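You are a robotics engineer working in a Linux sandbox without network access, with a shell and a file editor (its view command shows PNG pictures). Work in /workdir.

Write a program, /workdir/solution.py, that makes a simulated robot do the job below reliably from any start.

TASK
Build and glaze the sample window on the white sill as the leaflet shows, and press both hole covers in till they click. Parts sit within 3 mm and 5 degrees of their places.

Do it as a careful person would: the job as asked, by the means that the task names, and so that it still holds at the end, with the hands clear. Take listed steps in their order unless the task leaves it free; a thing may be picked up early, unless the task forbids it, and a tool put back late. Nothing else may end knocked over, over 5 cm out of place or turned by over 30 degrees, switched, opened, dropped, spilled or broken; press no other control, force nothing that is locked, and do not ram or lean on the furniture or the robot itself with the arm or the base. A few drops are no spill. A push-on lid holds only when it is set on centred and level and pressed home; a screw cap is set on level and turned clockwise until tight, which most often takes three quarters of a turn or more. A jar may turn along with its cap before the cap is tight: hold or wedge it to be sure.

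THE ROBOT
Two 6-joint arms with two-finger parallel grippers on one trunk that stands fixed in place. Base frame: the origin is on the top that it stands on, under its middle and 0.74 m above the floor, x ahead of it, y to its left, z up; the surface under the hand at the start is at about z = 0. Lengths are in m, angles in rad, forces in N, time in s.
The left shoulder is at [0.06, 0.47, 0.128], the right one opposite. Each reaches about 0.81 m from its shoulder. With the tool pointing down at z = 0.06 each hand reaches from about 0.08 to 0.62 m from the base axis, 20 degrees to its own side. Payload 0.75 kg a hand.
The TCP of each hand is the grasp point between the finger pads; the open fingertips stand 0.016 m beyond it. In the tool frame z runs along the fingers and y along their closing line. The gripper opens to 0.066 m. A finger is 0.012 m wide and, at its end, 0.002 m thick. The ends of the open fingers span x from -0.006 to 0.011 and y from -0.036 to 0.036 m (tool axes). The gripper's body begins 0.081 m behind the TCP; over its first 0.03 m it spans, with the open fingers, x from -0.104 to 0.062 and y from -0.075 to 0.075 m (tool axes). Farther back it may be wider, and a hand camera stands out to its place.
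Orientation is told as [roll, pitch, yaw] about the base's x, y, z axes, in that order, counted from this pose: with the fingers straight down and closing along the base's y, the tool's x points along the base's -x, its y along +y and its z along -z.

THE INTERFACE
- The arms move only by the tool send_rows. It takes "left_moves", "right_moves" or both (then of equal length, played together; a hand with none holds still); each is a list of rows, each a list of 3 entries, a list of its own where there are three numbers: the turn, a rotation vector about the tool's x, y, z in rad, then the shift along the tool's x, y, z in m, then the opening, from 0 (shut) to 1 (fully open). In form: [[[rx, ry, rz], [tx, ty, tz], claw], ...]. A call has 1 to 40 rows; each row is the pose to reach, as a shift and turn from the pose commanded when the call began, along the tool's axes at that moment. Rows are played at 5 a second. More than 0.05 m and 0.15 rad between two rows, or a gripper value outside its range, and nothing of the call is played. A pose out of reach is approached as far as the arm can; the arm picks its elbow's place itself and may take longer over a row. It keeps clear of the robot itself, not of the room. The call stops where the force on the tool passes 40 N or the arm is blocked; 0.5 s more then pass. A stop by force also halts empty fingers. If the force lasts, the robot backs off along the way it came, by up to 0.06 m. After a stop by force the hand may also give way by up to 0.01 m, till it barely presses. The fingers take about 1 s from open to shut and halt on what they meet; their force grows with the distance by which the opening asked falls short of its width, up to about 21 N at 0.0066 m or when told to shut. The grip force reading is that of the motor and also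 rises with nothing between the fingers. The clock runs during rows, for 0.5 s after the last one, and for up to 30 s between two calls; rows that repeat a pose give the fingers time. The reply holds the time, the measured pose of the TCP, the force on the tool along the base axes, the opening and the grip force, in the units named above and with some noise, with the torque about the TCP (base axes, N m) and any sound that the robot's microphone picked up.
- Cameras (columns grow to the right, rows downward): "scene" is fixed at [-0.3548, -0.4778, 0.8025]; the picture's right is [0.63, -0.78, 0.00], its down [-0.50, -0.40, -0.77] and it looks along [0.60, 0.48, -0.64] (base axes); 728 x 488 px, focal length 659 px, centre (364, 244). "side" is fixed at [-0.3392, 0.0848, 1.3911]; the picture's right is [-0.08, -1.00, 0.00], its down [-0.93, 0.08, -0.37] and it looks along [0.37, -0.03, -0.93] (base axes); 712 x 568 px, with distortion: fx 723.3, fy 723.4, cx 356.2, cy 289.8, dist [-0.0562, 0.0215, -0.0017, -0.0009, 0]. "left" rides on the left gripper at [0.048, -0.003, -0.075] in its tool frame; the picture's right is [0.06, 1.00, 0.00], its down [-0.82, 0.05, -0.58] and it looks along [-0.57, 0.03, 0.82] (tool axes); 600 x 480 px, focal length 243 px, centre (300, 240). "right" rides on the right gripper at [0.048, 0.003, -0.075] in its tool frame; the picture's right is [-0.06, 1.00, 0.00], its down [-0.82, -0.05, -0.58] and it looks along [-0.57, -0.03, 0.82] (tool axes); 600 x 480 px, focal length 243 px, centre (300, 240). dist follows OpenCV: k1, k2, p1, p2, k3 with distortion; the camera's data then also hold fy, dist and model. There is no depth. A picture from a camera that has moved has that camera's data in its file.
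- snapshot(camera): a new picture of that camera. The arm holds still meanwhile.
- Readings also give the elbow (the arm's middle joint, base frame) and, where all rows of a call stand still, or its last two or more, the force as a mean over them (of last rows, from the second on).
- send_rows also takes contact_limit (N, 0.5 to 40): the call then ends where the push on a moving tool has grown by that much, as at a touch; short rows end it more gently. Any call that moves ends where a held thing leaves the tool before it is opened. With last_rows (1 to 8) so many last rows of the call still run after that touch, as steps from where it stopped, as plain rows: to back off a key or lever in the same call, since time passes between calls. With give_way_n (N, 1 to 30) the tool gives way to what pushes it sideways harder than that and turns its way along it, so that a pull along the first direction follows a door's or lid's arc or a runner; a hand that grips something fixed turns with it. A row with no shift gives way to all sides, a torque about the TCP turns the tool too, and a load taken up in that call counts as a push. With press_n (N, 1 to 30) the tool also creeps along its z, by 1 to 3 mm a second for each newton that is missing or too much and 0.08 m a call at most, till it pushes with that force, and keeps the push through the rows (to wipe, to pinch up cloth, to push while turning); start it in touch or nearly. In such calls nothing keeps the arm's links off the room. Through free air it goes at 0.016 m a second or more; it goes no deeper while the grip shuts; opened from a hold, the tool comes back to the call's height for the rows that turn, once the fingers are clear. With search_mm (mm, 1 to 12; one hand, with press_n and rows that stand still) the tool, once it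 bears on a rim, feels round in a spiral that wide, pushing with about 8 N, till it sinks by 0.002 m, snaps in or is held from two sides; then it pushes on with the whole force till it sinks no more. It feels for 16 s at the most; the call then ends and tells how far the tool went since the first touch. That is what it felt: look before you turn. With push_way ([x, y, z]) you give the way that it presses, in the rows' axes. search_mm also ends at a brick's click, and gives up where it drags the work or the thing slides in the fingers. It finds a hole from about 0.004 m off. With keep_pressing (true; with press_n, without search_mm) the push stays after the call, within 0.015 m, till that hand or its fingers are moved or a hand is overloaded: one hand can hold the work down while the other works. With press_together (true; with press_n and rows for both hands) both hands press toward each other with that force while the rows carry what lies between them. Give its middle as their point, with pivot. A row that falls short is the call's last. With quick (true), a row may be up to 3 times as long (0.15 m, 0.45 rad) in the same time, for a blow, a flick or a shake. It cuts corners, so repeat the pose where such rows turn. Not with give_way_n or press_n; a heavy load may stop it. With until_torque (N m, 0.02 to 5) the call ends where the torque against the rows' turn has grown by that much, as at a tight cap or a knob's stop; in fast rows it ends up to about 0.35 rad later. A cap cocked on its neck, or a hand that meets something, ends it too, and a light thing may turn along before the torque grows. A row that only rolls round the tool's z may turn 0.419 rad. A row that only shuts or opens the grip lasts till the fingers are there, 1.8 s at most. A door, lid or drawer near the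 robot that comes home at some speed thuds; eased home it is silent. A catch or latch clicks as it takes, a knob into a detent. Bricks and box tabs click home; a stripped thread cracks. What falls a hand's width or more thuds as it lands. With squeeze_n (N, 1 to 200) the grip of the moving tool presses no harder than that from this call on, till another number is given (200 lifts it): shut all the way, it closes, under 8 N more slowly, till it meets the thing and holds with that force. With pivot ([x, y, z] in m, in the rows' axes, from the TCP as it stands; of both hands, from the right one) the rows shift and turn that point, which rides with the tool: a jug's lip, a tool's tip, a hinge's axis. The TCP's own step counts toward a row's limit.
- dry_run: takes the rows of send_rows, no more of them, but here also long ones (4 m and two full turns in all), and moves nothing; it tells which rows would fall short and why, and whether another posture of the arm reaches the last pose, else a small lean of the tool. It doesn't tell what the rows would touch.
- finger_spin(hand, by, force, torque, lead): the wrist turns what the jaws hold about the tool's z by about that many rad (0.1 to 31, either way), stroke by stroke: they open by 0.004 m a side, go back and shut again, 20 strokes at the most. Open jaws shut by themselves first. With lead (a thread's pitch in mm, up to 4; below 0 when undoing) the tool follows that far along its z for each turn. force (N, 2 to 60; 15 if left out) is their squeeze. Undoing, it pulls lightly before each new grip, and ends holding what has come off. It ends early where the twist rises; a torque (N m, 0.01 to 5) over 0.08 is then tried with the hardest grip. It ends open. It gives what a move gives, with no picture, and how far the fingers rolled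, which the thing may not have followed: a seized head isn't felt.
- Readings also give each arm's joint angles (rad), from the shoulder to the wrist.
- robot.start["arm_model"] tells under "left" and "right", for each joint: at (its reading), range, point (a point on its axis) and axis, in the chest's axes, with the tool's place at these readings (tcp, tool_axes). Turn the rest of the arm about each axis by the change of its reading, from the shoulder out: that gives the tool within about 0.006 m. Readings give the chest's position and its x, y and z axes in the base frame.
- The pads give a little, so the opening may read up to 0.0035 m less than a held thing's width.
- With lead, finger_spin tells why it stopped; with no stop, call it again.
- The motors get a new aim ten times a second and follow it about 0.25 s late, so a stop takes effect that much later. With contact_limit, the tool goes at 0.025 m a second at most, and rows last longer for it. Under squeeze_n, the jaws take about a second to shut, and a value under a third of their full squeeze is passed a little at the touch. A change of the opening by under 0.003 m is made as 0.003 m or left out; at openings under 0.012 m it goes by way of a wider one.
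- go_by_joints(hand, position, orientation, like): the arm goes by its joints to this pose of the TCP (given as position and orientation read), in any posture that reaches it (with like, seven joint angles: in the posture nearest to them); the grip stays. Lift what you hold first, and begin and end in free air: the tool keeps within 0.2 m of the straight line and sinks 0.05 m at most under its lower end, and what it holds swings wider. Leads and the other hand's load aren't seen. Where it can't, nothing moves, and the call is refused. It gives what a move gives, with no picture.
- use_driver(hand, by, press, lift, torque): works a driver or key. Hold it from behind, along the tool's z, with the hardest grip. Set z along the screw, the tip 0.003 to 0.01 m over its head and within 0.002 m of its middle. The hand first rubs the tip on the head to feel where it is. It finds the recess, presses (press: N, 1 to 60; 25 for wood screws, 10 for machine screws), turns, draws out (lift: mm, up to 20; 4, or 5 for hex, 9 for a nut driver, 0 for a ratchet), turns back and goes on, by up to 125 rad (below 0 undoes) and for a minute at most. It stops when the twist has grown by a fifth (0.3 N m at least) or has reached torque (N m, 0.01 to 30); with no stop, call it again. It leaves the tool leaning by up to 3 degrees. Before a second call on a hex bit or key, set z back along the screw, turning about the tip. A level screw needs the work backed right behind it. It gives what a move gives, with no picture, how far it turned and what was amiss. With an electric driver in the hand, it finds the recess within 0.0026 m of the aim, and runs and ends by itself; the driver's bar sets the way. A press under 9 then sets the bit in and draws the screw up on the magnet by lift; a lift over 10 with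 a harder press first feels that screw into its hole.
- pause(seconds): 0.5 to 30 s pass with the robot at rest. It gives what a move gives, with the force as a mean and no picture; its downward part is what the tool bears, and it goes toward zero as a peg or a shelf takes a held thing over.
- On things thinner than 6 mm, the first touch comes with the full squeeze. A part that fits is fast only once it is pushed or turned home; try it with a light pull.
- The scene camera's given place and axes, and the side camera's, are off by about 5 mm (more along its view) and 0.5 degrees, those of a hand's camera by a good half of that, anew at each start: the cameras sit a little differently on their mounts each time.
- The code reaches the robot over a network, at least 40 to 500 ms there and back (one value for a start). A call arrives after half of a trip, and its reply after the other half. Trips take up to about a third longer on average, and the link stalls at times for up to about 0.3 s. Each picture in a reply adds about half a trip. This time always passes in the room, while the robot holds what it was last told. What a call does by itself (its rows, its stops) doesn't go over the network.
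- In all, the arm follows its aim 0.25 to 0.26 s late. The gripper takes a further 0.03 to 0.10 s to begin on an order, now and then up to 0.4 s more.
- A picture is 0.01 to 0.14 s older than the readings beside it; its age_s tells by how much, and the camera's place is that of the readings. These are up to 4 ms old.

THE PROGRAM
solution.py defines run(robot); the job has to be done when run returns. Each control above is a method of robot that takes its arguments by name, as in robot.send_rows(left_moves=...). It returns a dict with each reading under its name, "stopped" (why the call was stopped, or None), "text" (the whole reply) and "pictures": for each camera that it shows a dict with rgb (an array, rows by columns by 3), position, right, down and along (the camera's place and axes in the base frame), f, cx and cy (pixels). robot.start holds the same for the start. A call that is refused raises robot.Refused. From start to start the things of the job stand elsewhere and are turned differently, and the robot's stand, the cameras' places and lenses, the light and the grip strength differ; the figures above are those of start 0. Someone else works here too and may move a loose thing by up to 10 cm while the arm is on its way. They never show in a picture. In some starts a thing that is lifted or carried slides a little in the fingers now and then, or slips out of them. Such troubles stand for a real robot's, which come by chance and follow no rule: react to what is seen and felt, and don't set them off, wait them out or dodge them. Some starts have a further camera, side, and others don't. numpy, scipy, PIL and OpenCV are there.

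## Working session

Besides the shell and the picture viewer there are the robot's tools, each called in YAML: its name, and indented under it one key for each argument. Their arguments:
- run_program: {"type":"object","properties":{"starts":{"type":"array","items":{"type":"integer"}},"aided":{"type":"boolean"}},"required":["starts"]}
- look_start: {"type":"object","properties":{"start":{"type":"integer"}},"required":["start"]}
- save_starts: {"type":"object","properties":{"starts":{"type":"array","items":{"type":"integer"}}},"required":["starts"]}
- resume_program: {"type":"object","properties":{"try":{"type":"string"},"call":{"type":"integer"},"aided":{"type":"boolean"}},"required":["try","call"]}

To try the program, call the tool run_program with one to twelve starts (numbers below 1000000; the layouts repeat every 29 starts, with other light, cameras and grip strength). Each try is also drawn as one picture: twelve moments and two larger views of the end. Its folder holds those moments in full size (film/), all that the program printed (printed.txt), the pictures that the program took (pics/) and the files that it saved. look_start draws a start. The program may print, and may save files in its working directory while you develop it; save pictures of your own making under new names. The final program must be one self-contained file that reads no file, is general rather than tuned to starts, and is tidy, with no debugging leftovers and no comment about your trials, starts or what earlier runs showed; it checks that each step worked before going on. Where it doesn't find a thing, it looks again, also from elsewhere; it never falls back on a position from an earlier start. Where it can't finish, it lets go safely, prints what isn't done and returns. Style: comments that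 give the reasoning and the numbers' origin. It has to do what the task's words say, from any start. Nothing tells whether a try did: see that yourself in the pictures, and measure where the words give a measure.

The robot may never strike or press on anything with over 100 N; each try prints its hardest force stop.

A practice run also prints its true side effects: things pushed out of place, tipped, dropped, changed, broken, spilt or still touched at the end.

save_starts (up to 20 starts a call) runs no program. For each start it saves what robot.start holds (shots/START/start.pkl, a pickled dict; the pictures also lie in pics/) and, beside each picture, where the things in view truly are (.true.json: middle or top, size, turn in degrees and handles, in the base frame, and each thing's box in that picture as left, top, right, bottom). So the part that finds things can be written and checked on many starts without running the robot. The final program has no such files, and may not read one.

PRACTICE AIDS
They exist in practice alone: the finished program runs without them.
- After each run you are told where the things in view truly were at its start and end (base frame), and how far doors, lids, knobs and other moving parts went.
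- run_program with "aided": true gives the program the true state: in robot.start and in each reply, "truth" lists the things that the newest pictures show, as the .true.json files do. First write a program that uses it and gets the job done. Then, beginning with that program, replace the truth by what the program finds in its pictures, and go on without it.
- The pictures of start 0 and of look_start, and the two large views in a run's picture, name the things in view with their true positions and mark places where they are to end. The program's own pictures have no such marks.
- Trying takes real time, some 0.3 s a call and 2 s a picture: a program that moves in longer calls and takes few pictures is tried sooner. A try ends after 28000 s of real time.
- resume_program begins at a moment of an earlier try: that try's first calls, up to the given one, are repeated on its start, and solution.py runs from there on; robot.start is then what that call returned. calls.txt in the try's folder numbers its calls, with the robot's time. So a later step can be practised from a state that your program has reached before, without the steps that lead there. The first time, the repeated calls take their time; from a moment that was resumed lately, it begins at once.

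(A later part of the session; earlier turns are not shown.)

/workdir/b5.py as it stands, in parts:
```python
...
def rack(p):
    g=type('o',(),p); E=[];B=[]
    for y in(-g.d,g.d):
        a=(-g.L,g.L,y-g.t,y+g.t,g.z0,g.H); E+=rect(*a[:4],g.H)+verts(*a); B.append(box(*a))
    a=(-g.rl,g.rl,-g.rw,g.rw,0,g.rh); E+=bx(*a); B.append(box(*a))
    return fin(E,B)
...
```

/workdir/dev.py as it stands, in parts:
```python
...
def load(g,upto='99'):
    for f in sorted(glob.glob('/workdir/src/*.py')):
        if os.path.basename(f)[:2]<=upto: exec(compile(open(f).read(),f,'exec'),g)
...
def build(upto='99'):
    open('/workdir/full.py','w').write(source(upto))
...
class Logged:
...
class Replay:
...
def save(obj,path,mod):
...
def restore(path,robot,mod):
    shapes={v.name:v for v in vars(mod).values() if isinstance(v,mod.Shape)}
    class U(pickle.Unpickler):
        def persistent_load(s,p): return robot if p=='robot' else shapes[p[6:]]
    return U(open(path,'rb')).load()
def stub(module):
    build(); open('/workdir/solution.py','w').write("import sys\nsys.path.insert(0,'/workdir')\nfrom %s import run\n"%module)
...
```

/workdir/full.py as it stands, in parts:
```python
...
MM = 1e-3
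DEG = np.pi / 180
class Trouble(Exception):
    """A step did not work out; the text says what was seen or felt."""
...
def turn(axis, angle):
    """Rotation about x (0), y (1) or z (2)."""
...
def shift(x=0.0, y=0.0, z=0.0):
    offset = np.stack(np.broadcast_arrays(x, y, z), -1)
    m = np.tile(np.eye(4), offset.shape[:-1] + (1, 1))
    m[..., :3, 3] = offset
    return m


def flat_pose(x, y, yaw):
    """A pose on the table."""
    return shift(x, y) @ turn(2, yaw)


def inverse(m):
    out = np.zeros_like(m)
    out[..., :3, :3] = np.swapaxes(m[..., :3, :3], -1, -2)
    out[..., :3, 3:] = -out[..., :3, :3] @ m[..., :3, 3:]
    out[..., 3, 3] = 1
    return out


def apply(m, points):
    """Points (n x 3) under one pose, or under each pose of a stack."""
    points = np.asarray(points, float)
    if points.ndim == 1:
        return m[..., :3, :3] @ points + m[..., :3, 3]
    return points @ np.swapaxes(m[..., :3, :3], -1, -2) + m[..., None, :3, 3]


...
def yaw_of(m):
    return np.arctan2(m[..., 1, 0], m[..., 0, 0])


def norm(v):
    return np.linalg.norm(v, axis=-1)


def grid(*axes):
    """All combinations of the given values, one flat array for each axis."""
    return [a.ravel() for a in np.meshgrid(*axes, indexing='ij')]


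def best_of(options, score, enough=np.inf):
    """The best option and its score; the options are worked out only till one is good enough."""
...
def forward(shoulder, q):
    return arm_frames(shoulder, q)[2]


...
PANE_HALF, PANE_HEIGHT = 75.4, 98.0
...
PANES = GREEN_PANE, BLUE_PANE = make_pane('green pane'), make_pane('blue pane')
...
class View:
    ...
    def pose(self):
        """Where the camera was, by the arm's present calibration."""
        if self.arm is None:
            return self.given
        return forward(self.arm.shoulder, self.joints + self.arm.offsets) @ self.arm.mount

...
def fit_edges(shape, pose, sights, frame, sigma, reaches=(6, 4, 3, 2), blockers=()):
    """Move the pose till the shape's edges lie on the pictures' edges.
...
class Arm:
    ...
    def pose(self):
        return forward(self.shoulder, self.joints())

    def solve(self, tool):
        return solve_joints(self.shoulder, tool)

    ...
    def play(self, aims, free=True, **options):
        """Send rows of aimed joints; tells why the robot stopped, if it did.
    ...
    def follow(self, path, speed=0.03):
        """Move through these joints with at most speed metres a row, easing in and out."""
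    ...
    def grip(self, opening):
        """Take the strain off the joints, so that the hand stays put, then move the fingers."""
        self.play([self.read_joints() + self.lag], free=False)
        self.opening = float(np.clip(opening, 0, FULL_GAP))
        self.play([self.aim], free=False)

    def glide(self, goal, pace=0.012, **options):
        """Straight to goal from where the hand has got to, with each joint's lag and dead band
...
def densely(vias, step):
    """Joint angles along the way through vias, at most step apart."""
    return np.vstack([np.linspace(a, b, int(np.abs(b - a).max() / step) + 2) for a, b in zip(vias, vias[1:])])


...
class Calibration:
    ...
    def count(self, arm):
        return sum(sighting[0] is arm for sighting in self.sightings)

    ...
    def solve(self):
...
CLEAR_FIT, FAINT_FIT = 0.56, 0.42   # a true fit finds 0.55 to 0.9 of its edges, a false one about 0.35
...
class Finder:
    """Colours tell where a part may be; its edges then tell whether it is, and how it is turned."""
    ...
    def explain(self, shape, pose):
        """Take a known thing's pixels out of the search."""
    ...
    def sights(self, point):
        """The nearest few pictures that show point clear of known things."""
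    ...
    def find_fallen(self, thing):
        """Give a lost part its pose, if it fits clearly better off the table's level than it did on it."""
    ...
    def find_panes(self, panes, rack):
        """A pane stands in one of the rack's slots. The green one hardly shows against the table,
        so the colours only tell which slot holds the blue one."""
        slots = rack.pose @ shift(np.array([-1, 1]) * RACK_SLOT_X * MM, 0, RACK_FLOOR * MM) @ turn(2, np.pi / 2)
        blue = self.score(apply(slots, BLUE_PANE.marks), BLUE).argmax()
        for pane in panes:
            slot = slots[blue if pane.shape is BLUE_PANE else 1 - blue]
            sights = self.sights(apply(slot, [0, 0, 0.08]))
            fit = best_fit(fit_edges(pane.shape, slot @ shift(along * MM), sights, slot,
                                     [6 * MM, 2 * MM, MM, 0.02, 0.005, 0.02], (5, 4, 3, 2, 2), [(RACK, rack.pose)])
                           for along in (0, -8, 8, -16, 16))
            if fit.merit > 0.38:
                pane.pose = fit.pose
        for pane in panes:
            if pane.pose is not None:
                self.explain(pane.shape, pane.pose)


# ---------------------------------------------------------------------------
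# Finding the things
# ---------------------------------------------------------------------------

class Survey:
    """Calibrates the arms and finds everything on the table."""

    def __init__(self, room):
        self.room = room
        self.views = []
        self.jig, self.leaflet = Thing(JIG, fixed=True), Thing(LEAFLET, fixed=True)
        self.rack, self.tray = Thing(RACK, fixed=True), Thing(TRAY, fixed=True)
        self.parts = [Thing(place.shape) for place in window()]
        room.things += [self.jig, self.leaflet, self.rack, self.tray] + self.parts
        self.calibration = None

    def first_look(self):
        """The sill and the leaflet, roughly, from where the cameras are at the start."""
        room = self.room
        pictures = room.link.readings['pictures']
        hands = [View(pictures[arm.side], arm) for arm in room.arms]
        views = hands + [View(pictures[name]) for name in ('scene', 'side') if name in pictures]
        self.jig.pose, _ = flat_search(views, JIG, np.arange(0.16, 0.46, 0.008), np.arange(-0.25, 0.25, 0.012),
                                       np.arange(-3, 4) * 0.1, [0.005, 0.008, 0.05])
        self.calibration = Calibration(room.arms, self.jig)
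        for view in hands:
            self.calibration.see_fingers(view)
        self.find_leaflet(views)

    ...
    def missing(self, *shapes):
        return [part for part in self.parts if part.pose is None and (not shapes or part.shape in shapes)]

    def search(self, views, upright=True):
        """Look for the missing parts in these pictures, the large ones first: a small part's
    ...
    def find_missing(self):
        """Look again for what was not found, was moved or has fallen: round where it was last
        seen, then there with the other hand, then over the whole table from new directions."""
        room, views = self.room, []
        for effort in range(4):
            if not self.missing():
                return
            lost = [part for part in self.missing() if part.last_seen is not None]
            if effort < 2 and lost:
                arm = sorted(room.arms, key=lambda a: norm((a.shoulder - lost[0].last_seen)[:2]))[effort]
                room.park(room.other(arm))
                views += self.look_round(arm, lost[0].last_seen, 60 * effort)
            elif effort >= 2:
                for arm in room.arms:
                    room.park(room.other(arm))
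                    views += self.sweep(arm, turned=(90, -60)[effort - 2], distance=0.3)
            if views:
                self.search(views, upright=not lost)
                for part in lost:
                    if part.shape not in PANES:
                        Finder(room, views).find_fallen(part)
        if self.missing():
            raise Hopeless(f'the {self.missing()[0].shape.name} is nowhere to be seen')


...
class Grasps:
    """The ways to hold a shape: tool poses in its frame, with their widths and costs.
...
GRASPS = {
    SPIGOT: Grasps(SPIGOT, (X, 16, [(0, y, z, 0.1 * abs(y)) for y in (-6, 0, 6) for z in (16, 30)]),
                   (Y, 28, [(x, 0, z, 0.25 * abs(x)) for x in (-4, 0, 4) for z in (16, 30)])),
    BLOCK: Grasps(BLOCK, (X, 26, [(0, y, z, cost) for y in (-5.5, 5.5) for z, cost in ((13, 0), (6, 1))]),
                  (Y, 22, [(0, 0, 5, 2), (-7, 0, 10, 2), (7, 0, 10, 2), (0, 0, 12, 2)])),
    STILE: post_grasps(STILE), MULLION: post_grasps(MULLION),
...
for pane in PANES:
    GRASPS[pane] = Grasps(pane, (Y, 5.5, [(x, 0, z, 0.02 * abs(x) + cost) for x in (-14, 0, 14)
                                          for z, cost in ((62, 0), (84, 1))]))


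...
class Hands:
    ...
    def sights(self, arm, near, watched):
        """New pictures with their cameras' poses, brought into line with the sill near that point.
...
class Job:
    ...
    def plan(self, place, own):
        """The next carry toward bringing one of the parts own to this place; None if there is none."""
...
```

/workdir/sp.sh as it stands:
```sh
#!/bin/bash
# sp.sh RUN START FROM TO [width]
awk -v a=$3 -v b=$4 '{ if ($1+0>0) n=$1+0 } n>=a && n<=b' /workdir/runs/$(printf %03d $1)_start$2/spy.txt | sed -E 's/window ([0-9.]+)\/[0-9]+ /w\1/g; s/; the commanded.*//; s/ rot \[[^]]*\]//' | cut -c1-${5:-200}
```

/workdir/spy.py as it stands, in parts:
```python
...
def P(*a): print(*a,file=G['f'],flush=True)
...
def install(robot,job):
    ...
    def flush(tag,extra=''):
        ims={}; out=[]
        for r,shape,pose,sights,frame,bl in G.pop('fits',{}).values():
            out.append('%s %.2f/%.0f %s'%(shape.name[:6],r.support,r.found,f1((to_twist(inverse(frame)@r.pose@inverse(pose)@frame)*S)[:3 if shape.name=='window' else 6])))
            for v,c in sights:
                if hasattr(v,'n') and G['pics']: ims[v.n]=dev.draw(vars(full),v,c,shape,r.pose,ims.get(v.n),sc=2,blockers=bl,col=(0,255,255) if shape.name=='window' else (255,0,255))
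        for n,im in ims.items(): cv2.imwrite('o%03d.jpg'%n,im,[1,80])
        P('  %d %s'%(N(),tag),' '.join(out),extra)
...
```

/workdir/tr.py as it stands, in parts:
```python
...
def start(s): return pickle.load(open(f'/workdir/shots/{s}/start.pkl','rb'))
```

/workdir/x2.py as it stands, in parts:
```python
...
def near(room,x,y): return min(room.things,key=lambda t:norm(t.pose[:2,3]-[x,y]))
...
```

```bash
cd /workdir && python - <<'E'
import glob,re
rows=[];n=0
for d in sorted(glob.glob('runs/03[4-9]_start*')+glob.glob('runs/04[0-2]_start*')):
    try: L=open(d+'/spy.txt').read().splitlines()
    except: continue
    n+=1; plan=''
    for l in L:
        if ' PLAN ' in l: plan=re.sub(r' from.*tilt',' tilt',l.split('PLAN ')[1]).split(' cost')[0]; first=True
        m=re.search(r'held .* slid \[(\S+) (\S+) (\S+)\]',l)
        if m:
            if first and float(m[2])>4: rows.append((plan.split()[0],float(m[2]),d[5:],plan))
            first=False
        if 'TROUBLE' in l and 'left the tool' in l: rows.append((plan.split()[0],999,d[5:],plan))
print(n,'runs')
for r in sorted(rows): print('%6.1f %s %s'%r[1:])
E
```

```text
50 runs
   5.1 042_start115 blue pane left tilt 15/15 w 6 pad [0.0 0.0 62.0]
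   5.7 042_start129 blue pane left tilt -30/-30 w 6 pad [0.0 0.0 62.0]
   7.9 040_start43 blue pane left tilt -30/-30 w 6 pad [0.0 0.0 62.0]
   4.1 040_start102 green pane left tilt -0/-0 w 6 pad [0.0 0.0 62.0]
   4.1 042_start126 green pane left tilt 7/8 w 6 pad [0.0 0.0 62.0]
   4.2 040_start106 green pane left tilt -0/-0 w 6 pad [0.0 0.0 62.0]
   4.5 042_start123 green pane left tilt -0/-0 w 6 pad [0.0 0.0 62.0]
   6.4 042_start122 green pane left tilt -1/-0 w 6 pad [0.0 0.0 62.0]
   5.5 041_start115 head rail left tilt -0/-0 w 36 pad [0.0 0.0 23.5]
   8.5 034_start3 head rail left tilt -15/-15 w 36 pad [0.0 0.0 23.5]
  14.2 041_start115 left stile right tilt 0/0 w 36 pad [0.0 0.0 66.0]
  14.3 040_start101 left spigot left tilt -0/-0 w 28 pad [0.0 0.0 30.0]
  14.7 041_start120 left spigot left tilt -15/-15 w 28 pad [0.0 0.0 30.0]
 999.0 034_start8 left stile left tilt 30/60 w 32 pad [4.3 9.0 52.0]
 999.0 041_start119 left spigot right tilt 0/0 w 16 pad [0.0 0.0 30.0]
   5.0 040_start105 middle spigot right tilt -15/-15 w 28 pad [0.0 0.0 30.0]
  18.5 040_start43 mullion right tilt 15/15 w 36 pad [0.0 0.0 66.0]
   4.4 042_start132 right stile right tilt 0/0 w 36 pad [0.0 0.0 66.0]
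  13.9 042_start129 right spigot right tilt 0/0 w 16 pad [0.0 0.0 30.0]
```

```bash
cd /workdir && cat y2.py; cat from.json; cat rp.py | head -30; sed -n 76,125p spy.py | grep -n -E "save|state|PLAN" | cut -c1-250; sed -n 636,692p solution.py; ls src
```

```text
# practice driver: opens the fingers once on the way, to exercise the recovery
import spy,dev,full,sys,os,json,numpy as np
from full import *
PLAN=json.load(open('/workdir/drops.json'))
def run(robot):
    robot=dev.Logged(robot,limit=2200,seconds=3600); job=full.Job(robot)
    spy.install(robot,job)
    rng=np.random.default_rng(int(abs(robot.start['left_position'][0]*1e5+robot.start['right_position'][1]*1e4))+PLAN['seed'])
    kinds=rng.choice(PLAN['kinds'],PLAN['count'],replace=False)
    drops={rng.choice([p.name for p in job.places if k in p.name]) for k in kinds}
    old=Hands.seat
    def seat(s,arm,pose,place):
        if place.name in drops:
            drops.discard(place.name)
            route=s.room.route(arm,arm.solve(shift(z=place.entry+.03)@pose@inverse(arm.holding.in_hand)))
            if route is None: return old(s,arm,pose,place)
            path=densely(route,.02); T=forward(arm.shoulder,path)[:,:3,3]; gone=np.r_[0,np.cumsum(norm(np.diff(T,axis=0)))]
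            k=min(np.searchsorted(gone,rng.uniform(*PLAN['gone'])),len(path)-1)
            arm.follow(path[1:k+1]); spy.P(robot.n,'LET FALL',place.name,(arm.pose()[:3,3]*1e3).round()); arm.opening=FULL_GAP; arm.play([arm.aim],free=False); arm.grip(0); raise Trouble('let fall')
        return old(s,arm,pose,place)
    Hands.seat=seat
    try: job.run()
    finally: sys.stdout.flush()
null
# replay a run from a saved state, and keep the routing problems that found no way
import sys,os,glob,pickle,dev,numpy as np
dev.build()
import full
from full import *
def go(run,n,stop=None):
    d='/workdir/runs/'+run
    robot=dev.Replay(d,n=n,stop=stop); job=dev.restore(d+'/s%03d.pkl'%n,robot,full) if n else Job(robot)
    return robot,job
def states(run): return sorted(int(f[-7:-4]) for f in glob.glob('/workdir/runs/'+run+'/s[0-9][0-9][0-9].pkl'))
if __name__=='__main__':
    os.makedirs('/tmp/rt',exist_ok=True)
    old=Room.travel
    def travel(s,arm,goal):
        if s.route(arm,goal) is None:
            dev.save((s,arm,goal),'/tmp/rt/%s_%d.pkl'%(run,robot.n),full); print('saved',run,robot.n); raise dev.End('')
        return old(s,arm,goal)
    Room.travel=travel
    for a in sys.argv[1:]:
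        run,at=a.split(':'); n=max(s for s in states(run) if s<=int(at))
        robot,job=go(run,n)
        try: job.run()
        except dev.End as e: print(e)
19:        if not c: P(N(),'NO PLAN',place.name,'(%.0fs)'%(time.time()-t0)); return c
21:        P(N(),'PLAN',place.name,c.arm.side,'from',(c.thing.middle()*1e3).round(),'tilt %.0f/%.0f w %.0f pad %s cost %.1f'%(tl(c.start),tl(c.pose),c.width*1e3,f1(apply(c.grasp,PAD)*1e3),c.cost),'direct' if c.place else (c.pose[:2,3]*1e3).round(),'(
24:        if G.get('save',1): dev.save(s,'s%03d.pkl'%N(),full)
    return np.hstack([pull @ frame[:3, :3], np.cross(points - frame[:3, 3], pull) @ frame[:3, :3]])


class Fit:
    """pose; information about a twist in the fit's frame; hits: for each picture, how well each
    of the edges' samples was found there (0 to 1)."""

    def __init__(self, pose, information, hits):
        self.pose, self.information = pose, information
        counts, found = np.array([[len(some), some.sum()] for some in hits]).reshape(-1, 2).T
        # A near picture that shows a part end on must not outvote one that shows it from the side.
        votes = np.minimum(counts, 60)
        self.support = (votes * found / counts).sum() / max(votes.sum(), 1)
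        self.found = found.sum()
        self.merit = self.support * min(self.found / 14, 1)     # a few samples prove nothing
        self.gain = self.found - 0.35 * counts.sum()            # beyond what chance would find
        self.worth = self.gain * self.merit                     # for poses that show unlike outlines


def fit_edges(shape, pose, sights, frame, sigma, reaches=(6, 4, 3, 2), blockers=()):
    """Move the pose till the shape's edges lie on the pictures' edges.

    sights are (view, camera pose). The pose is expected to be right to sigma, as a twist about
    frame. Each round searches reach pixels to both sides of every edge."""
    prior = np.diag(1 / np.asarray(sigma, float) ** 2)
    held, twist = inverse(frame) @ pose, np.zeros(6)
    for reach in reaches:
        matches = []
        for view, camera in sights:
            points, uv, normals = edge_samples(view, camera, shape, pose, blockers)
            if len(points):
                steps, slope = cross_sections(view.tone, uv, normals, reach)
                offset, strength = best_peak(steps, np.sqrt((slope ** 2).mean(2)), reach)
                matches.append((view, inverse(camera), points, uv + offset[:, None] * normals, normals, strength))
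        if not matches:
            return Fit(pose, np.zeros((6, 6)), [])
        strength = np.concatenate([m[5] for m in matches])
        for _ in range(4):
            moved = frame @ shift(*twist[:3])
            jacobian, misses = [], []
            for view, back, points, goal, normals, _ in matches:
                seen = apply(back @ pose, points)
                jacobian.append(twist_jacobian(view, back @ moved, seen, normals))
                misses.append(((view.project(seen) - goal) * normals).sum(1))
            jacobian, misses = np.vstack(jacobian), np.concatenate(misses)
            # Neighbouring samples err alike, so each counts as if it were good to reach / 2 pixels.
            weight = np.minimum(strength / 12, 1) / (1 + (4 * misses / reach) ** 2) * (2 / reach) ** 2
            information = jacobian.T @ (jacobian * weight[:, None])
            twist = twist - np.linalg.solve(information + prior, jacobian.T @ (weight * misses) + prior @ twist)
            pose = frame @ from_twist(twist) @ held
    hits = np.minimum(strength / 8, 1) * np.exp(-0.5 * (misses / 0.7) ** 2)
    return Fit(pose, information, np.split(hits, np.cumsum([len(m[2]) for m in matches[:-1]], dtype=int)))


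def best_fit(fits, enough=1.0):
    return best_of(fits, lambda fit: fit.merit, enough)[0]

10_geom.py
20_shapes.py
30_vision.py
40_arm.py
50_room.py
60_calib.py
65_find.py
70_survey.py
80_plan.py
85_places.py
90_hands.py
95_job.py
```

```bash
cd /workdir && cat > y3.py <<'E'
# practice driver: lets the green pane slip once on its way, to exercise the recovery
import spy,dev,full,sys,os,json,numpy as np
from full import *
PLAN=json.load(open('/workdir/drops3.json'))
def run(robot):
    natural=any(t['name']=='white head rail' and abs(t['centre'][0]-.153)+abs(t['centre'][1]-.049)<.003 for t in robot.start.get('truth',[]))
    robot=dev.Logged(robot,limit=2200,seconds=3600); job=full.Job(robot)
    spy.install(robot,job)
    rng=np.random.default_rng(int(abs(robot.start['left_position'][0]*1e5+robot.start['right_position'][1]*1e4))+PLAN['seed'])
    drops=set() if natural else {'green pane'}
    old=Hands.seat
    def seat(s,arm,pose,place):
        if place.name in drops:
            drops.discard(place.name)
            route=s.room.route(arm,arm.solve(shift(z=place.entry+.04)@pose@inverse(arm.holding.in_hand)))
            if route is None: return old(s,arm,pose,place)
            path=densely(route,.01); T=forward(arm.shoulder,path)[:,:3,3]; gone=np.r_[0,np.cumsum(norm(np.diff(T,axis=0)))]
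            k=min(max(np.searchsorted(gone,rng.uniform(*PLAN['gone'])),1),len(path)-1)
            arm.follow(path[1:k+1]); spy.P(robot.n,'LET FALL',place.name,(apply(arm.pose()@arm.holding.in_hand,[0,0,0])*1e3).round())
            arm.opening=0.012; arm.play([arm.aim],free=False); arm.glide(shift(z=.03)@arm.pose()); arm.grip(0); raise Trouble('let fall')
        return old(s,arm,pose,place)
    Hands.seat=seat
    fm=Survey.find_missing
    def find_missing(s):
        if s.missing(*PANES): dev.save(job,'m%03d.pkl'%robot.n,full); spy.P(robot.n,'SAVED')
        return fm(s)
    Survey.find_missing=find_missing
    try: job.run()
    finally: sys.stdout.flush()
E
echo '{"seed":1,"gone":[0.0,0.14]}' > drops3.json; python -c "import dev; dev.stub('y3')"; cat solution.py
```

```text
import sys
sys.path.insert(0,'/workdir')
from y3 import run
```

run_program:
  starts: [2080,140,141,142,143,144]
  aided: true

```text
start 2080: the program ran to its end; ended at 960 s after 650 calls; force stops 0; side effects: none; picture: runs/047_start2080/film.png
truly, at the start (base frame, m): frame spigot middle [0.448, -0.386, 0.023], turned 134.0 degrees; white window stile middle [0.375, -0.235, 0.052], turned -178.0 degrees; frame spigot middle [0.479, -0.272, 0.023], turned 67.0 degrees; white window mullion middle [0.429, -0.482, 0.052], turned -76.0 degrees; frame spigot middle [0.347, -0.362, 0.023], turned 3.0 degrees; white window stile middle [0.185, -0.192, 0.052], turned -127.0 degrees; blue setting block middle [0.266, 0.182, 0.009], turned 91.0 degrees; blue setting block middle [0.18, 0.383, 0.009], turned -49.0 degrees; blue setting block middle [0.431, -0.039, 0.009], turned 36.0 degrees; blue setting block middle [0.279, 0.335, 0.009], turned -69.0 degrees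; green tinted pane middle [0.371, 0.365, 0.055], turned -90.0 degrees; blue tinted pane middle [0.431, 0.365, 0.055], turned -90.0 degrees; white head rail middle [0.153, 0.049, 0.019], turned 82.0 degrees; black hole cover middle [0.435, -0.255, 0.008], turned 100.0 degrees; black hole cover middle [0.176, -0.375, 0.008], turned -175.0 degrees; leaflet middle [0.574, 0.067, 0.133], turned -86.0 degrees
truly, at the end (base frame, m): frame spigot middle [0.341, -0.158, 0.043], turned 90.0 degrees; white window stile middle [0.341, -0.154, 0.092], turned 90.0 degrees; frame spigot middle [0.341, 0.198, 0.043], turned -90.0 degrees; white window mullion middle [0.341, 0.02, 0.092], turned 90.0 degrees; white window stile middle [0.341, 0.194, 0.092], turned -90.0 degrees; blue setting block middle [0.341, -0.033, 0.044], turned 90.0 degrees; blue setting block middle [0.341, 0.146, 0.044], turned -90.0 degrees; blue setting block middle [0.341, -0.106, 0.044], turned 90.0 degrees; blue setting block middle [0.341, 0.071, 0.044], turned 90.0 degrees; green tinted pane middle [0.341, 0.11, 0.092], turned -90.0 degrees; blue tinted pane middle [0.342, -0.07, 0.092], turned -90.0 degrees; white head rail middle [0.341, 0.02, 0.148], turned -90.0 degrees; black hole cover middle [0.341, 0.198, 0.167], turned -161.0 degrees; black hole cover middle [0.341, -0.158, 0.167], turned 165.0 degrees
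setting block 4: the setting block is not where it was
The window is built and both covers have clicked.

start 140: the program ran to its end; ended at 850 s after 544 calls; force stops 0; side effects: none; picture: runs/047_start140/film.png
truly, at the start (base frame, m): frame spigot middle [0.105, 0.002, 0.023], turned -153.0 degrees; white window stile middle [0.434, -0.326, 0.052], turned -118.0 degrees; frame spigot middle [0.399, -0.08, 0.023], turned 4.0 degrees; white window mullion middle [0.395, 0.099, 0.052], turned 70.0 degrees; frame spigot middle [0.051, -0.297, 0.023], turned -148.0 degrees; white window stile middle [0.277, -0.24, 0.052], turned 111.0 degrees; blue setting block middle [0.223, 0.13, 0.009], turned 41.0 degrees; blue setting block middle [0.522, 0.364, 0.009], turned 171.0 degrees; blue setting block middle [0.261, 0.429, 0.009], turned 121.0 degrees; blue setting block middle [0.403, 0.187, 0.009], turned -11.0 degrees; green tinted pane middle [0.321, 0.415, 0.055], turned -90.0 degrees; blue tinted pane middle [0.381, 0.415, 0.055], turned -90.0 degrees; white head rail middle [0.171, 0.087, 0.019], turned -90.0 degrees; black hole cover middle [0.108, -0.074, 0.008], turned -124.0 degrees; black hole cover middle [0.342, -0.32, 0.008], turned 169.0 degrees; leaflet middle [0.558, 0.042, 0.133], turned -92.0 degrees
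truly, at the end (base frame, m): frame spigot middle [0.291, 0.248, 0.043], turned -90.0 degrees; white window stile middle [0.292, -0.104, 0.092], turned 90.0 degrees; frame spigot middle [0.291, 0.07, 0.043], turned 90.0 degrees; white window mullion middle [0.292, 0.07, 0.092], turned 90.0 degrees; frame spigot middle [0.291, -0.108, 0.043], turned -90.0 degrees; white window stile middle [0.292, 0.244, 0.092], turned -90.0 degrees; blue setting block middle [0.291, -0.056, 0.044], turned 90.0 degrees; blue setting block middle [0.292, 0.121, 0.044], turned 90.0 degrees; blue setting block middle [0.292, 0.195, 0.044], turned -90.0 degrees; blue setting block middle [0.291, 0.018, 0.044], turned 89.0 degrees; green tinted pane middle [0.292, 0.159, 0.092], turned 90.0 degrees; blue tinted pane middle [0.291, -0.019, 0.092], turned 90.0 degrees; white head rail middle [0.291, 0.07, 0.148], turned 90.0 degrees; black hole cover middle [0.291, 0.248, 0.167], turned -61.0 degrees; black hole cover middle [0.292, -0.108, 0.167], turned -129.0 degrees
green pane: let fall
The window is built and both covers have clicked.

start 141: the program ran to its end; ended at 934 s after 883 calls; force stops 0; side effects: none; picture: runs/047_start141/film.png
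truly, at the start (base frame, m): frame spigot middle [0.262, -0.167, 0.023], turned -173.0 degrees; white window stile middle [0.519, -0.396, 0.052], turned -53.0 degrees; frame spigot middle [0.396, -0.556, 0.023], turned -117.0 degrees; white window mullion middle [0.569, -0.313, 0.052], turned 52.0 degrees; frame spigot middle [0.152, -0.376, 0.023], turned -158.0 degrees; white window stile middle [0.53, -0.477, 0.052], turned -96.0 degrees; blue setting block middle [0.432, 0.021, 0.009], turned 126.0 degrees; blue setting block middle [0.293, 0.261, 0.009], turned -153.0 degrees; blue setting block middle [0.173, 0.279, 0.009], turned -43.0 degrees; blue setting block middle [0.114, 0.338, 0.009], turned -137.0 degrees; green tinted pane middle [0.371, 0.315, 0.055], turned -90.0 degrees; blue tinted pane middle [0.431, 0.315, 0.055], turned -90.0 degrees; white head rail middle [0.198, -0.006, 0.019], turned -91.0 degrees; black hole cover middle [0.408, -0.337, 0.008], turned 76.0 degrees; black hole cover middle [0.269, -0.42, 0.008], turned -92.0 degrees; leaflet middle [0.593, -0.027, 0.133], turned -97.0 degrees
truly, at the end (base frame, m): frame spigot middle [0.341, 0.148, 0.043], turned -90.0 degrees; white window stile middle [0.342, 0.144, 0.092], turned -90.0 degrees; frame spigot middle [0.341, -0.03, 0.043], turned -90.0 degrees; white window mullion middle [0.341, -0.03, 0.092], turned 90.0 degrees; frame spigot middle [0.341, -0.208, 0.043], turned 90.0 degrees; white window stile middle [0.342, -0.204, 0.092], turned 90.0 degrees; blue setting block middle [0.341, -0.156, 0.044], turned 90.0 degrees; blue setting block middle [0.341, -0.082, 0.044], turned 90.0 degrees; blue setting block middle [0.341, 0.022, 0.044], turned -89.0 degrees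; blue setting block middle [0.341, 0.096, 0.044], turned 90.0 degrees; green tinted pane middle [0.4, 0.319, 0.067], turned -90.0 degrees; blue tinted pane middle [0.433, 0.315, 0.055], turned -90.0 degrees; white head rail middle [0.198, -0.006, 0.019], turned -91.0 degrees; black hole cover middle [0.408, -0.337, 0.008], turned 76.0 degrees; black hole cover middle [0.269, -0.42, 0.008], turned -92.0 degrees
setting block 1: the setting block is not where it was
setting block 3: the setting block 3 does not go in
green pane: let fall
Stopped: Hopeless('the green pane is nowhere to be seen')
Not done: green pane, blue pane, head rail, left hole cover, right hole cover

start 142: the program ran to its end; ended at 806 s after 372 calls; force stops 0; side effects: none; picture: runs/047_start142/film.png
truly, at the start (base frame, m): frame spigot middle [0.376, -0.307, 0.023], turned 104.0 degrees; white window stile middle [0.437, -0.011, 0.052], turned 127.0 degrees; frame spigot middle [0.065, -0.203, 0.023], turned -176.0 degrees; white window mullion middle [0.435, 0.06, 0.052], turned -118.0 degrees; frame spigot middle [0.219, -0.105, 0.023], turned -3.0 degrees; white window stile middle [0.466, -0.307, 0.052], turned 149.0 degrees; blue setting block middle [0.261, 0.412, 0.009], turned -6.0 degrees; blue setting block middle [0.074, 0.054, 0.009], turned -79.0 degrees; blue setting block middle [0.502, 0.253, 0.009], turned 92.0 degrees; blue setting block middle [0.429, 0.204, 0.009], turned 165.0 degrees; green tinted pane middle [0.371, 0.365, 0.055], turned -90.0 degrees; blue tinted pane middle [0.431, 0.365, 0.055], turned -90.0 degrees; white head rail middle [0.235, 0.151, 0.019], turned 75.0 degrees; black hole cover middle [0.241, -0.461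, 0.008], turned -40.0 degrees; black hole cover middle [0.027, -0.33, 0.008], turned -93.0 degrees; leaflet middle [0.601, -0.049, 0.133], turned -88.0 degrees
truly, at the end (base frame, m): frame spigot middle [0.341, -0.158, 0.043], turned -90.0 degrees; white window stile middle [0.341, 0.193, 0.092], turned -90.0 degrees; frame spigot middle [0.341, 0.02, 0.043], turned 90.0 degrees; white window mullion middle [0.341, 0.019, 0.092], turned -90.0 degrees; frame spigot middle [0.341, 0.198, 0.043], turned 90.0 degrees; white window stile middle [0.342, -0.153, 0.092], turned 90.0 degrees; blue setting block middle [0.342, 0.146, 0.044], turned 90.0 degrees; blue setting block middle [0.341, -0.106, 0.044], turned 90.0 degrees; blue setting block middle [0.341, 0.072, 0.044], turned 90.0 degrees; blue setting block middle [0.341, -0.032, 0.044], turned 90.0 degrees; green tinted pane middle [0.4, 0.378, 0.067], turned -90.0 degrees; blue tinted pane middle [0.433, 0.365, 0.055], turned -90.0 degrees; white head rail middle [0.235, 0.151, 0.019], turned 75.0 degrees; black hole cover middle [0.241, -0.461, 0.008], turned -40.0 degrees; black hole cover middle [0.027, -0.33, 0.008], turned -93.0 degrees
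green pane: let fall
Stopped: Hopeless('the green pane is nowhere to be seen')
Not done: green pane, blue pane, head rail, left hole cover, right hole cover

start 143: the program ran to its end; ended at 814 s after 452 calls; force stops 0; side effects: none; picture: runs/047_start143/film.png
truly, at the start (base frame, m): frame spigot middle [0.368, -0.265, 0.023], turned 179.0 degrees; white window stile middle [0.059, -0.108, 0.052], turned -51.0 degrees; frame spigot middle [0.018, -0.265, 0.023], turned -24.0 degrees; white window mullion middle [0.342, -0.03, 0.052], turned -156.0 degrees; frame spigot middle [0.278, -0.337, 0.023], turned -76.0 degrees; white window stile middle [0.226, -0.249, 0.052], turned -74.0 degrees; blue setting block middle [0.209, 0.34, 0.009], turned 93.0 degrees; blue setting block middle [0.178, 0.186, 0.009], turned -77.0 degrees; blue setting block middle [0.105, 0.293, 0.009], turned -133.0 degrees; blue setting block middle [0.355, 0.07, 0.009], turned 49.0 degrees; green tinted pane middle [0.271, 0.415, 0.055], turned -90.0 degrees; blue tinted pane middle [0.331, 0.415, 0.055], turned -90.0 degrees; white head rail middle [0.122, 0.07, 0.019], turned -90.0 degrees; black hole cover middle [0.173, -0.181, 0.008], turned -84.0 degrees; black hole cover middle [0.252, -0.427, 0.008], turned 177.0 degrees; leaflet middle [0.502, 0.011, 0.133], turned -89.0 degrees
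truly, at the end (base frame, m): frame spigot middle [0.241, 0.07, 0.043], turned -90.0 degrees; white window stile middle [0.241, 0.243, 0.092], turned -90.0 degrees; frame spigot middle [0.241, 0.248, 0.043], turned -90.0 degrees; white window mullion middle [0.242, 0.07, 0.092], turned -90.0 degrees; white window stile middle [0.242, -0.103, 0.092], turned 90.0 degrees; blue setting block middle [0.241, 0.018, 0.044], turned 91.0 degrees; blue setting block middle [0.241, 0.122, 0.044], turned -90.0 degrees; blue setting block middle [0.241, -0.056, 0.044], turned 90.0 degrees; green tinted pane middle [0.278, 0.427, 0.033], turned -91.0 degrees; blue tinted pane middle [0.331, 0.415, 0.055], turned -90.0 degrees; white head rail middle [0.122, 0.07, 0.019], turned -90.0 degrees; black hole cover middle [0.173, -0.181, 0.008], turned -84.0 degrees; black hole cover middle [0.252, -0.427, 0.008], turned 177.0 degrees
green pane: let fall
Stopped: Hopeless('the green pane is nowhere to be seen')
Not done: green pane, blue pane, head rail, left hole cover, right hole cover

start 144: the program ran to its end; ended at 972 s after 580 calls; force stops 0; side effects: none; picture: runs/047_start144/film.png
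truly, at the start (base frame, m): frame spigot middle [0.073, 0.125, 0.023], turned 4.0 degrees; white window stile middle [0.403, -0.093, 0.052], turned 170.0 degrees; frame spigot middle [0.227, -0.1, 0.023], turned -28.0 degrees; white window mullion middle [0.401, -0.186, 0.052], turned 50.0 degrees; frame spigot middle [0.258, -0.179, 0.023], turned 114.0 degrees; white window stile middle [0.362, -0.254, 0.052], turned -39.0 degrees; blue setting block middle [0.217, 0.422, 0.009], turned 131.0 degrees; blue setting block middle [0.437, 0.275, 0.009], turned 67.0 degrees; blue setting block middle [0.207, 0.325, 0.009], turned -118.0 degrees; blue setting block middle [0.424, 0.203, 0.009], turned 134.0 degrees; green tinted pane middle [0.321, 0.415, 0.055], turned -90.0 degrees; blue tinted pane middle [0.381, 0.415, 0.055], turned -90.0 degrees; white head rail middle [0.159, 0.038, 0.019], turned -85.0 degrees; black hole cover middle [0.094, -0.234, 0.008], turned -152.0 degrees; black hole cover middle [0.079, -0.352, 0.008], turned -58.0 degrees; leaflet middle [0.567, 0.059, 0.133], turned -91.0 degrees
truly, at the end (base frame, m): frame spigot middle [0.291, 0.248, 0.043], turned 90.0 degrees; white window stile middle [0.292, 0.243, 0.092], turned -90.0 degrees; frame spigot middle [0.291, 0.07, 0.043], turned -90.0 degrees; white window mullion middle [0.292, 0.07, 0.092], turned -90.0 degrees; frame spigot middle [0.291, -0.108, 0.043], turned 90.0 degrees; white window stile middle [0.292, -0.104, 0.092], turned 90.0 degrees; blue setting block middle [0.291, 0.196, 0.044], turned 90.0 degrees; blue setting block middle [0.291, 0.018, 0.044], turned 90.0 degrees; blue setting block middle [0.291, 0.122, 0.044], turned -90.0 degrees; blue setting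 block middle [0.291, -0.056, 0.044], turned 90.0 degrees; green tinted pane middle [0.292, 0.158, 0.092], turned -90.0 degrees; blue tinted pane middle [0.292, -0.021, 0.092], turned 90.0 degrees; white head rail middle [0.292, 0.07, 0.148], turned 90.0 degrees; black hole cover middle [0.292, 0.248, 0.167], turned -136.0 degrees; black hole cover middle [0.292, -0.108, 0.167], turned -177.0 degrees
setting block 3: the setting block is not where it was
green pane: let fall
The window is built and both covers have clicked.
```

```bash
cd /workdir && cp old/solution_046.py solution.py; for d in runs/047_start*; do echo $d; grep -E "LET FALL|TROUBLE|SAVED" $d/spy.txt | cut -c1-150; done
```

```text
runs/047_start140
364 LET FALL green pane [325. 415. 102.]
368 TROUBLE let fall
368 SAVED
runs/047_start141
518 TROUBLE the setting block is not where it was
651 TROUBLE the setting block 3 does not go in
810 LET FALL green pane [366. 320.  46.]
814 TROUBLE let fall
814 SAVED
882 TROUBLE! Hopeless('the green pane is nowhere to be seen') 
runs/047_start142
299 LET FALL green pane [371. 364.  89.]
303 TROUBLE let fall
303 SAVED
371 TROUBLE! Hopeless('the green pane is nowhere to be seen') 
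runs/047_start143
379 LET FALL green pane [269. 415. 106.]
383 TROUBLE let fall
383 SAVED
451 TROUBLE! Hopeless('the green pane is nowhere to be seen') 
runs/047_start144
200 TROUBLE the setting block is not where it was
355 LET FALL green pane [325. 413.  64.]
359 TROUBLE let fall
359 SAVED
runs/047_start2080
318 TROUBLE the setting block is not where it was
```

```bash
cd /workdir && grep -E "PLAN|TROUBLE|RETRY|calib|offs" runs/047_start141/spy.txt | cut -c1-135 | awk '/RETRY/{n++; if(n>14) next} {print}' | head -50; grep -c RETRY runs/047_start141/spy.txt
```

```text
56 PLAN left spigot left from [ 260. -165.   23.] tilt -30/-30 w 16 pad [0.0 0.0 30.0] cost 1.7 direct (0s, t=100)
230 PLAN middle spigot right from [ 395. -552.   24.] tilt -0/-0 w 28 pad [0.0 0.0 30.0] cost 0.3 direct (21s, t=148)
406 NO PLAN right spigot (23s)
449 PLAN right spigot right from [ 105. -334.   24.] tilt 15/15 w 28 pad [0.0 0.0 30.0] cost 0.5 direct (3s, t=220)
489 PLAN setting block 1 left from [111. 340.   9.] tilt 8/8 w 26 pad [0.0 -5.5 13.0] cost 1.0 direct (2s, t=243)
516 PLAN setting block 1 left from [102. 334.  10.] tilt 8/8 w 26 pad [0.0 -5.5 13.0] cost 1.0 direct (4s, t=251)
518 TROUBLE the setting block is not where it was
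538 PLAN setting block 1 left from [ 54. 310.  10.] tilt -15/-15 w 26 pad [0.0 5.5 13.0] cost 1.0 direct (3s, t=268)
561 PLAN setting block 2 left from [170. 281.   9.] tilt -0/-0 w 26 pad [0.0 5.5 13.0] cost 0.7 direct (1s, t=292)
583 PLAN setting block 3 left from [290. 264.   9.] tilt 30/30 w 26 pad [0.0 -5.5 13.0] cost 2.8 direct (3s, t=318)
600 RETRY setting block 3 [-0.3 -0.4 4.3 -0.2 -0.8 -0.4]
607 RETRY setting block 3 [-0.1 0.0 4.0 -0.1 -1.1 0.2]
614 RETRY setting block 3 [-1.8 0.1 4.9 -0.4 -0.2 -0.1]
621 RETRY setting block 3 [1.4 -1.6 6.4 -0.5 -0.1 -0.1]
628 RETRY setting block 3 [0.5 -0.7 4.5 -0.2 -0.3 -0.1]
635 RETRY setting block 3 [-0.2 0.4 3.0 -0.2 -0.2 -0.3]
642 RETRY setting block 3 [-2.5 -1.4 4.8 -0.5 0.1 -0.2]
649 RETRY setting block 3 [3.7 -1.7 5.6 -0.4 -0.2 -0.4]
651 TROUBLE the setting block 3 does not go in
661 PLAN setting block 3 right from [ 89. 119.  10.] tilt -7/-8 w 26 pad [0.0 -5.5 13.0] cost 1.3 direct (1s, t=428)
684 PLAN setting block 4 right from [430.  24.   9.] tilt -15/-15 w 26 pad [0.0 -5.5 13.0] cost 1.2 direct (1s, t=453)
706 PLAN left stile right from [ 519. -393.   55.] tilt -15/-15 w 36 pad [0.0 0.0 66.0] cost 2.0 [ 92. 124.] (0s, t=474)
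725 PLAN left stile left from [ 91. 123.  51.] tilt 0/0 w 36 pad [0.0 0.0 66.0] cost 0.0 direct (0s, t=491)
750 PLAN right stile right from [ 531. -474.   54.] tilt -0/-0 w 36 pad [0.0 0.0 66.0] cost 0.0 direct (0s, t=518)
775 PLAN mullion right from [ 568. -311.   56.] tilt 8/8 w 36 pad [0.0 0.0 66.0] cost 0.0 direct (0s, t=549)
799 PLAN green pane left from [369. 319.  53.] tilt -0/-0 w 6 pad [0.0 0.0 62.0] cost 0.0 direct (0s, t=576)
814 TROUBLE let fall
882 TROUBLE! Hopeless('the green pane is nowhere to be seen') 
8
```

```bash
cd /workdir && ./sp.sh 47 141 583 615 170 | grep -v "grip\| to \["| head -32
```

```text
  583 seated w0.81[-0.1 0.1 -0.2] settin 0.75/78 [-0.2 -0.3 0.8 0.0 -0.2 0.2] 
  truth [0.341, 0.022, 0.044] yaw -89.0 tilt 0 [0.035, 0.053]
583 PLAN setting block 3 left from [290. 264.   9.] tilt 30/30 w 26 pad [0.0 -5.5 13.0] cost 2.8 direct (3s, t=318)
  585 _loose settin 0.73/82 [0.9 -0.9 0.5 -0.1 -0.0 -0.3] 
  586 l dz -22.7 miss [-0.3 -0.6 0.5] Fz 2  
  587 l dz -12.6 miss [-0.0 -0.7 1.2] Fz 3  
  588 l dz -9.8 miss [0.2 -1.1 -0.1] Fz 3  
  589 _loose settin 0.86/133 [0.2 -0.3 1.1 -0.1 -0.0 -0.1] 
  592 l dz 15.0 miss [0.8 1.2 -1.0] Fz -6  
  595 held w0.82[-0.9 0.2 0.1] settin 0.75/81 [-0.2 0.0 -0.2 0.0 -0.1 -0.1] slid [-0.1 -0.3 -0.1] AT [3.9 0.2 40.2 0.0 -1.8 1.2] TRUE [ 4  0 39] t2
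595 INTRUSION 1.9
  596 l dz -22.2 miss [1.9 1.4 0.1] Fz -1  
  597 held w0.81[-0.8 0.1 0.0] settin 0.75/80 [0.1 -0.0 -1.0 0.0 -0.7 -0.0] slid [0.6 -0.8 -0.7] AT [1.8 1.5 19.3 0.0 0.6 0.2] TRUE [ 2  2 17] t1
  598 l dz -11.3 miss [-0.5 -1.1 -1.5] Fz 4  
  599 l stir miss [-0.5 -0.2 4.7] Fz -2  
  600 held w0.82[-1.1 0.3 -0.2] settin 0.70/75 [-0.2 0.0 -0.0 -0.0 0.9 -0.0] slid [-0.1 -0.1 0.9] AT [-0.3 -0.4 4.3 -0.2 -0.8 -0.4] TRUE [-1  0  2] t1
600 RETRY setting block 3 [-0.3 -0.4 4.3 -0.2 -0.8 -0.4]
  601 l dz 20.7 miss [-0.4 1.7 0.4] Fz -7  
  602 held w0.78[-0.9 0.3 0.0] settin 0.79/86 [0.1 -0.0 1.6 0.0 0.2 -0.0] slid [-0.7 1.4 0.2] AT [-1.0 1.2 23.6 -0.1 -1.1 -0.5] TRUE [-1  1 23] t1
602 INTRUSION 1.4
  603 l dz -5.6 miss [1.4 0.4 0.7] Fz -3  
  604 held w0.81[-0.7 0.1 0.2] settin 0.76/81 [0.1 -0.0 -1.2 0.0 -0.6 -0.0] slid [0.7 -1.0 -0.6] AT [1.2 0.5 19.8 -0.1 0.6 -0.1] TRUE [ 2  1 18] t1
  605 l dz -11.8 miss [0.7 -0.2 -0.6] Fz 4  
  606 l stir miss [-0.3 -0.1 4.4] Fz 2  
  607 held w0.81[-1.0 0.0 -0.2] settin 0.63/67 [-0.2 0.0 0.2 -0.0 0.8 -0.1] slid [-0.2 0.0 0.8] AT [-0.1 -0.0 4.0 -0.1 -1.1 0.2] TRUE [0 0 2] t1
607 RETRY setting block 3 [-0.1 0.0 4.0 -0.1 -1.1 0.2]
  608 l dz 21.0 miss [0.8 -1.2 4.3] Fz -1  
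  609 held w0.80[-0.8 -0.1 -0.1] settin 0.80/86 [0.1 -0.0 1.5 0.0 0.1 -0.1] slid [-0.7 1.3 0.1] AT [0.5 -1.2 27.7 -0.3 -1.3 0.1] TRUE [ 0 -1 27] t1
609 INTRUSION 1.0
  610 l dz -9.7 miss [0.4 0.4 -3.5] Fz 3  
  611 held w0.78[-0.7 0.2 -0.2] settin 0.82/89 [-0.0 -0.0 0.3 0.0 -0.1 -0.1] slid [-0.1 0.2 -0.1] AT [-1.2 0.2 14.4 0.1 -0.1 0.2] TRUE [-1  0 14] t1
  612 l dz -6.4 miss [0.4 -0.2 -1.1] Fz 1  
```

```bash
cd /workdir && cp -r src old/src_046 && python - <<'E'
def sub(p,a,b):
    s=open(p).read(); assert s.count(a)==1,(p,a,s.count(a)); open(p,'w').write(s.replace(a,b))
sub('src/65_find.py','''                self.explain(pane.shape, pane.pose)
''','''                self.explain(pane.shape, pane.pose)

    def leaning_poses(self, near, heading):
        """A pane that slips keeps its heading, lands on its edge and tips over till it meets
        something. These are the poses that come of that, as far as they are steep enough for a
        finger to get under the pane."""
        obstacles = self.room.obstacles()
        around = shift(*grid(np.arange(-0.12, 0.12, 0.012), np.arange(-0.12, 0.12, 0.006)))
        for foot in np.vstack([flat_pose(*near[:2], heading + side * np.pi / 2) @ around for side in (-1, 1)]):
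            along, ahead, up = apply(inverse(foot), obstacles).T
            across = np.abs(along) < PANE_HALF * MM
            floor = up[across & (np.abs(ahead) < 0.005)].max(initial=0)
            met = across & (ahead > 0) & (np.hypot(ahead, up - floor) < PANE_HEIGHT * MM)
            leans = np.arctan2(ahead[met], up[met] - floor)
            if floor < 0.05 and (leans < 50 * DEG).any():
                props = along[met][leans < leans.min() + 3 * DEG]
                if props.min() < 0 < props.max():       # else it would twist off its prop
                    yield foot @ shift(z=floor) @ turn(0, -leans.min())

    def find_leaning(self, pane, rack):
        blockers = [(shape, pose) for shape, pose in self.room.blockers() if shape not in PANES]

        def fit_from(pose):
            middle = apply(pose, pane.shape.middle)
            return fit_edges(pane.shape, pose, self.sights(middle), pose @ shift(*pane.shape.middle),
                             [6 * MM, 3 * MM, 3 * MM, 0.07, 0.01, 0.03], (9, 6, 4, 3, 2), blockers)

        fit, _ = best_of(map(fit_from, self.leaning_poses(pane.last_seen, yaw_of(rack.pose))), lambda some: some.worth)
        if fit and fit.merit > FAINT_FIT:
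            pane.pose = fit.pose
''')
sub('src/70_survey.py','''                    if part.shape not in PANES:
                        Finder(room, views).find_fallen(part)
''','''                    if part.shape not in PANES:
                        Finder(room, views).find_fallen(part)
                    elif part.pose is None:
                        Finder(room, views).find_leaning(part, self.rack)
''')
sub('src/80_plan.py','''    GRASPS[pane] = Grasps(pane, (Y, 5.5, [(x, 0, z, 0.02 * abs(x) + cost) for x in (-14, 0, 14)
                                          for z, cost in ((62, 0), (84, 1))]))
''','''    # From above near the middle; by an end only if the pane leans on something.
    GRASPS[pane] = Grasps(pane, (Y, 5.5, [(x, 0, z, 0.02 * abs(x) + cost) for x in (-14, 0, 14)
                                          for z, cost in ((62, 0), (84, 1))]),
                          (Y, 5.5, [(x, 0, z, 4) for x in (-64, 64) for z in (28, 36, 84)]))
''')
E
sed -n 104,113p full.py
cat > fp2.py <<'E'
import sys,time,dev,numpy as np,cv2,glob
dev.build()
import full
from full import *
np.set_printoptions(precision=1,suppress=True)
for st in sys.argv[1:]:
    d=glob.glob('/workdir/runs/047_start'+st)[0]; f=sorted(glob.glob(d+'/m*.pkl'))[0]; n=int(f[-7:-4])
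    robot=dev.Replay(d,n=n); job=dev.restore(f,robot,full)
    old=Finder.find_leaning; ofe=full.fit_edges
    def fl(s,pane,rack):
        F=[]
        def fe(*a,**k): r=ofe(*a,**k); F.append(r); return r
        full.fit_edges=fe; t0=time.time(); old(s,pane,rack); full.fit_edges=ofe
        print(st,robot.n,'views',len(s.views),'fits',len(F),'%.0fs'%(time.time()-t0),'truth',[t['centre'] for t in robot.truth if 'green' in t['name']],'rack',rack.pose[:3,3]*1e3)
        seen=[]
        for r in sorted(F,key=lambda r:-r.worth):
            m=apply(r.pose,pane.shape.middle)
            if all(norm(m-q)>.004 for q in seen) and len(seen)<3: seen.append(m); print('   ',m*1e3,'lean %.0f merit %.2f worth %.1f'%(np.degrees(np.arccos(r.pose[2,2])),r.merit,r.worth))
        if pane.pose is not None: dev.save(job,'/tmp/lean_%s.pkl'%st,full)
        if len(s.views)>5: raise dev.End('')
        pane.pose=None
    Finder.find_leaning=fl
    try: job.survey.find_missing()
    except (dev.End,Hopeless) as e: print(e)
    Finder.find_leaning=old
E
python fp2.py 141 142 143
```

```text
def best_of(options, score, enough=np.inf):
    """The best option and its score; the options are worked out only till one is good enough."""
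    best, most = None, -np.inf
    for option in options:
        value = score(option)
        if value > most:
            best, most = option, value
        if most >= enough:
            break
    return best, most
141 820 views 3 fits 307 12s truth [[0.4, 0.319, 0.067]] rack [398.5 318.2  -0.6]
    [397.9 321.5  66.6] lean 39 merit 0.78 worth 138.7
    [447.  306.7  38.9] lean 18 merit 0.75 worth 102.1
    [447.  319.9  38.8] lean 18 merit 0.74 worth 98.5
141 821 views 3 fits 307 11s truth [[0.4, 0.319, 0.067]] rack [398.5 318.2  -0.6]
    [397.9 321.5  66.6] lean 39 merit 0.78 worth 138.7
    [447.  306.7  38.9] lean 18 merit 0.75 worth 102.1
    [447.  319.9  38.8] lean 18 merit 0.74 worth 98.5
141 852 views 17 fits 307 21s truth [[0.4, 0.319, 0.067]] rack [398.5 318.2  -0.6]
    [397.8 321.5  66.6] lean 39 merit 0.78 worth 241.0
    [397.8 317.   66.6] lean 39 merit 0.65 worth 142.0
    [397.8 298.4  66.6] lean 39 merit 0.65 worth 135.7

142 309 views 3 fits 325 15s truth [[0.4, 0.378, 0.067]] rack [404.3 362.    3.1]
    [403.1 375.7  70.4] lean 38 merit 0.89 worth 169.5
    [452.2 369.2  51.2] lean 14 merit 0.92 worth 151.9
    [452.2 361.8  51.3] lean 14 merit 0.91 worth 150.9
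142 310 views 3 fits 325 15s truth [[0.4, 0.378, 0.067]] rack [404.3 362.    3.1]
    [403.1 375.7  70.4] lean 38 merit 0.89 worth 169.5
    [452.2 369.2  51.2] lean 14 merit 0.92 worth 151.9
    [452.2 361.8  51.3] lean 14 merit 0.91 worth 150.9
142 341 views 17 fits 325 23s truth [[0.4, 0.378, 0.067]] rack [404.3 362.    3.1]
    [403.  375.4  69.9] lean 38 merit 0.83 worth 226.7
    [446.9 347.7  50.4] lean 8 merit 0.65 worth 108.1
    [452.2 378.8  51.4] lean 14 merit 0.63 worth 104.9

143 389 views 3 fits 355 14s truth [[0.278, 0.427, 0.033]] rack [302.9 413.6   1.8]
    [339.8 404.3  68.9] lean 12 merit 0.86 worth 118.0
    [342.9 415.2  54.8] lean 12 merit 0.86 worth 113.9
    [339.9 422.7  69.3] lean 12 merit 0.84 worth 111.5
143 390 views 3 fits 355 14s truth [[0.278, 0.427, 0.033]] rack [302.9 413.6   1.8]
    [339.8 404.3  68.9] lean 12 merit 0.86 worth 118.0
    [342.9 415.2  54.8] lean 12 merit 0.86 worth 113.9
    [339.9 422.7  69.3] lean 12 merit 0.84 worth 111.5
143 421 views 17 fits 355 25s truth [[0.278, 0.427, 0.033]] rack [302.9 413.6   1.8]
    [342.2 413.6  56.6] lean 12 merit 0.86 worth 224.9
    [342.4 398.   56.3] lean 12 merit 0.82 worth 196.2
    [341.9 390.6  59. ] lean 12 merit 0.81 worth 183.4
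```

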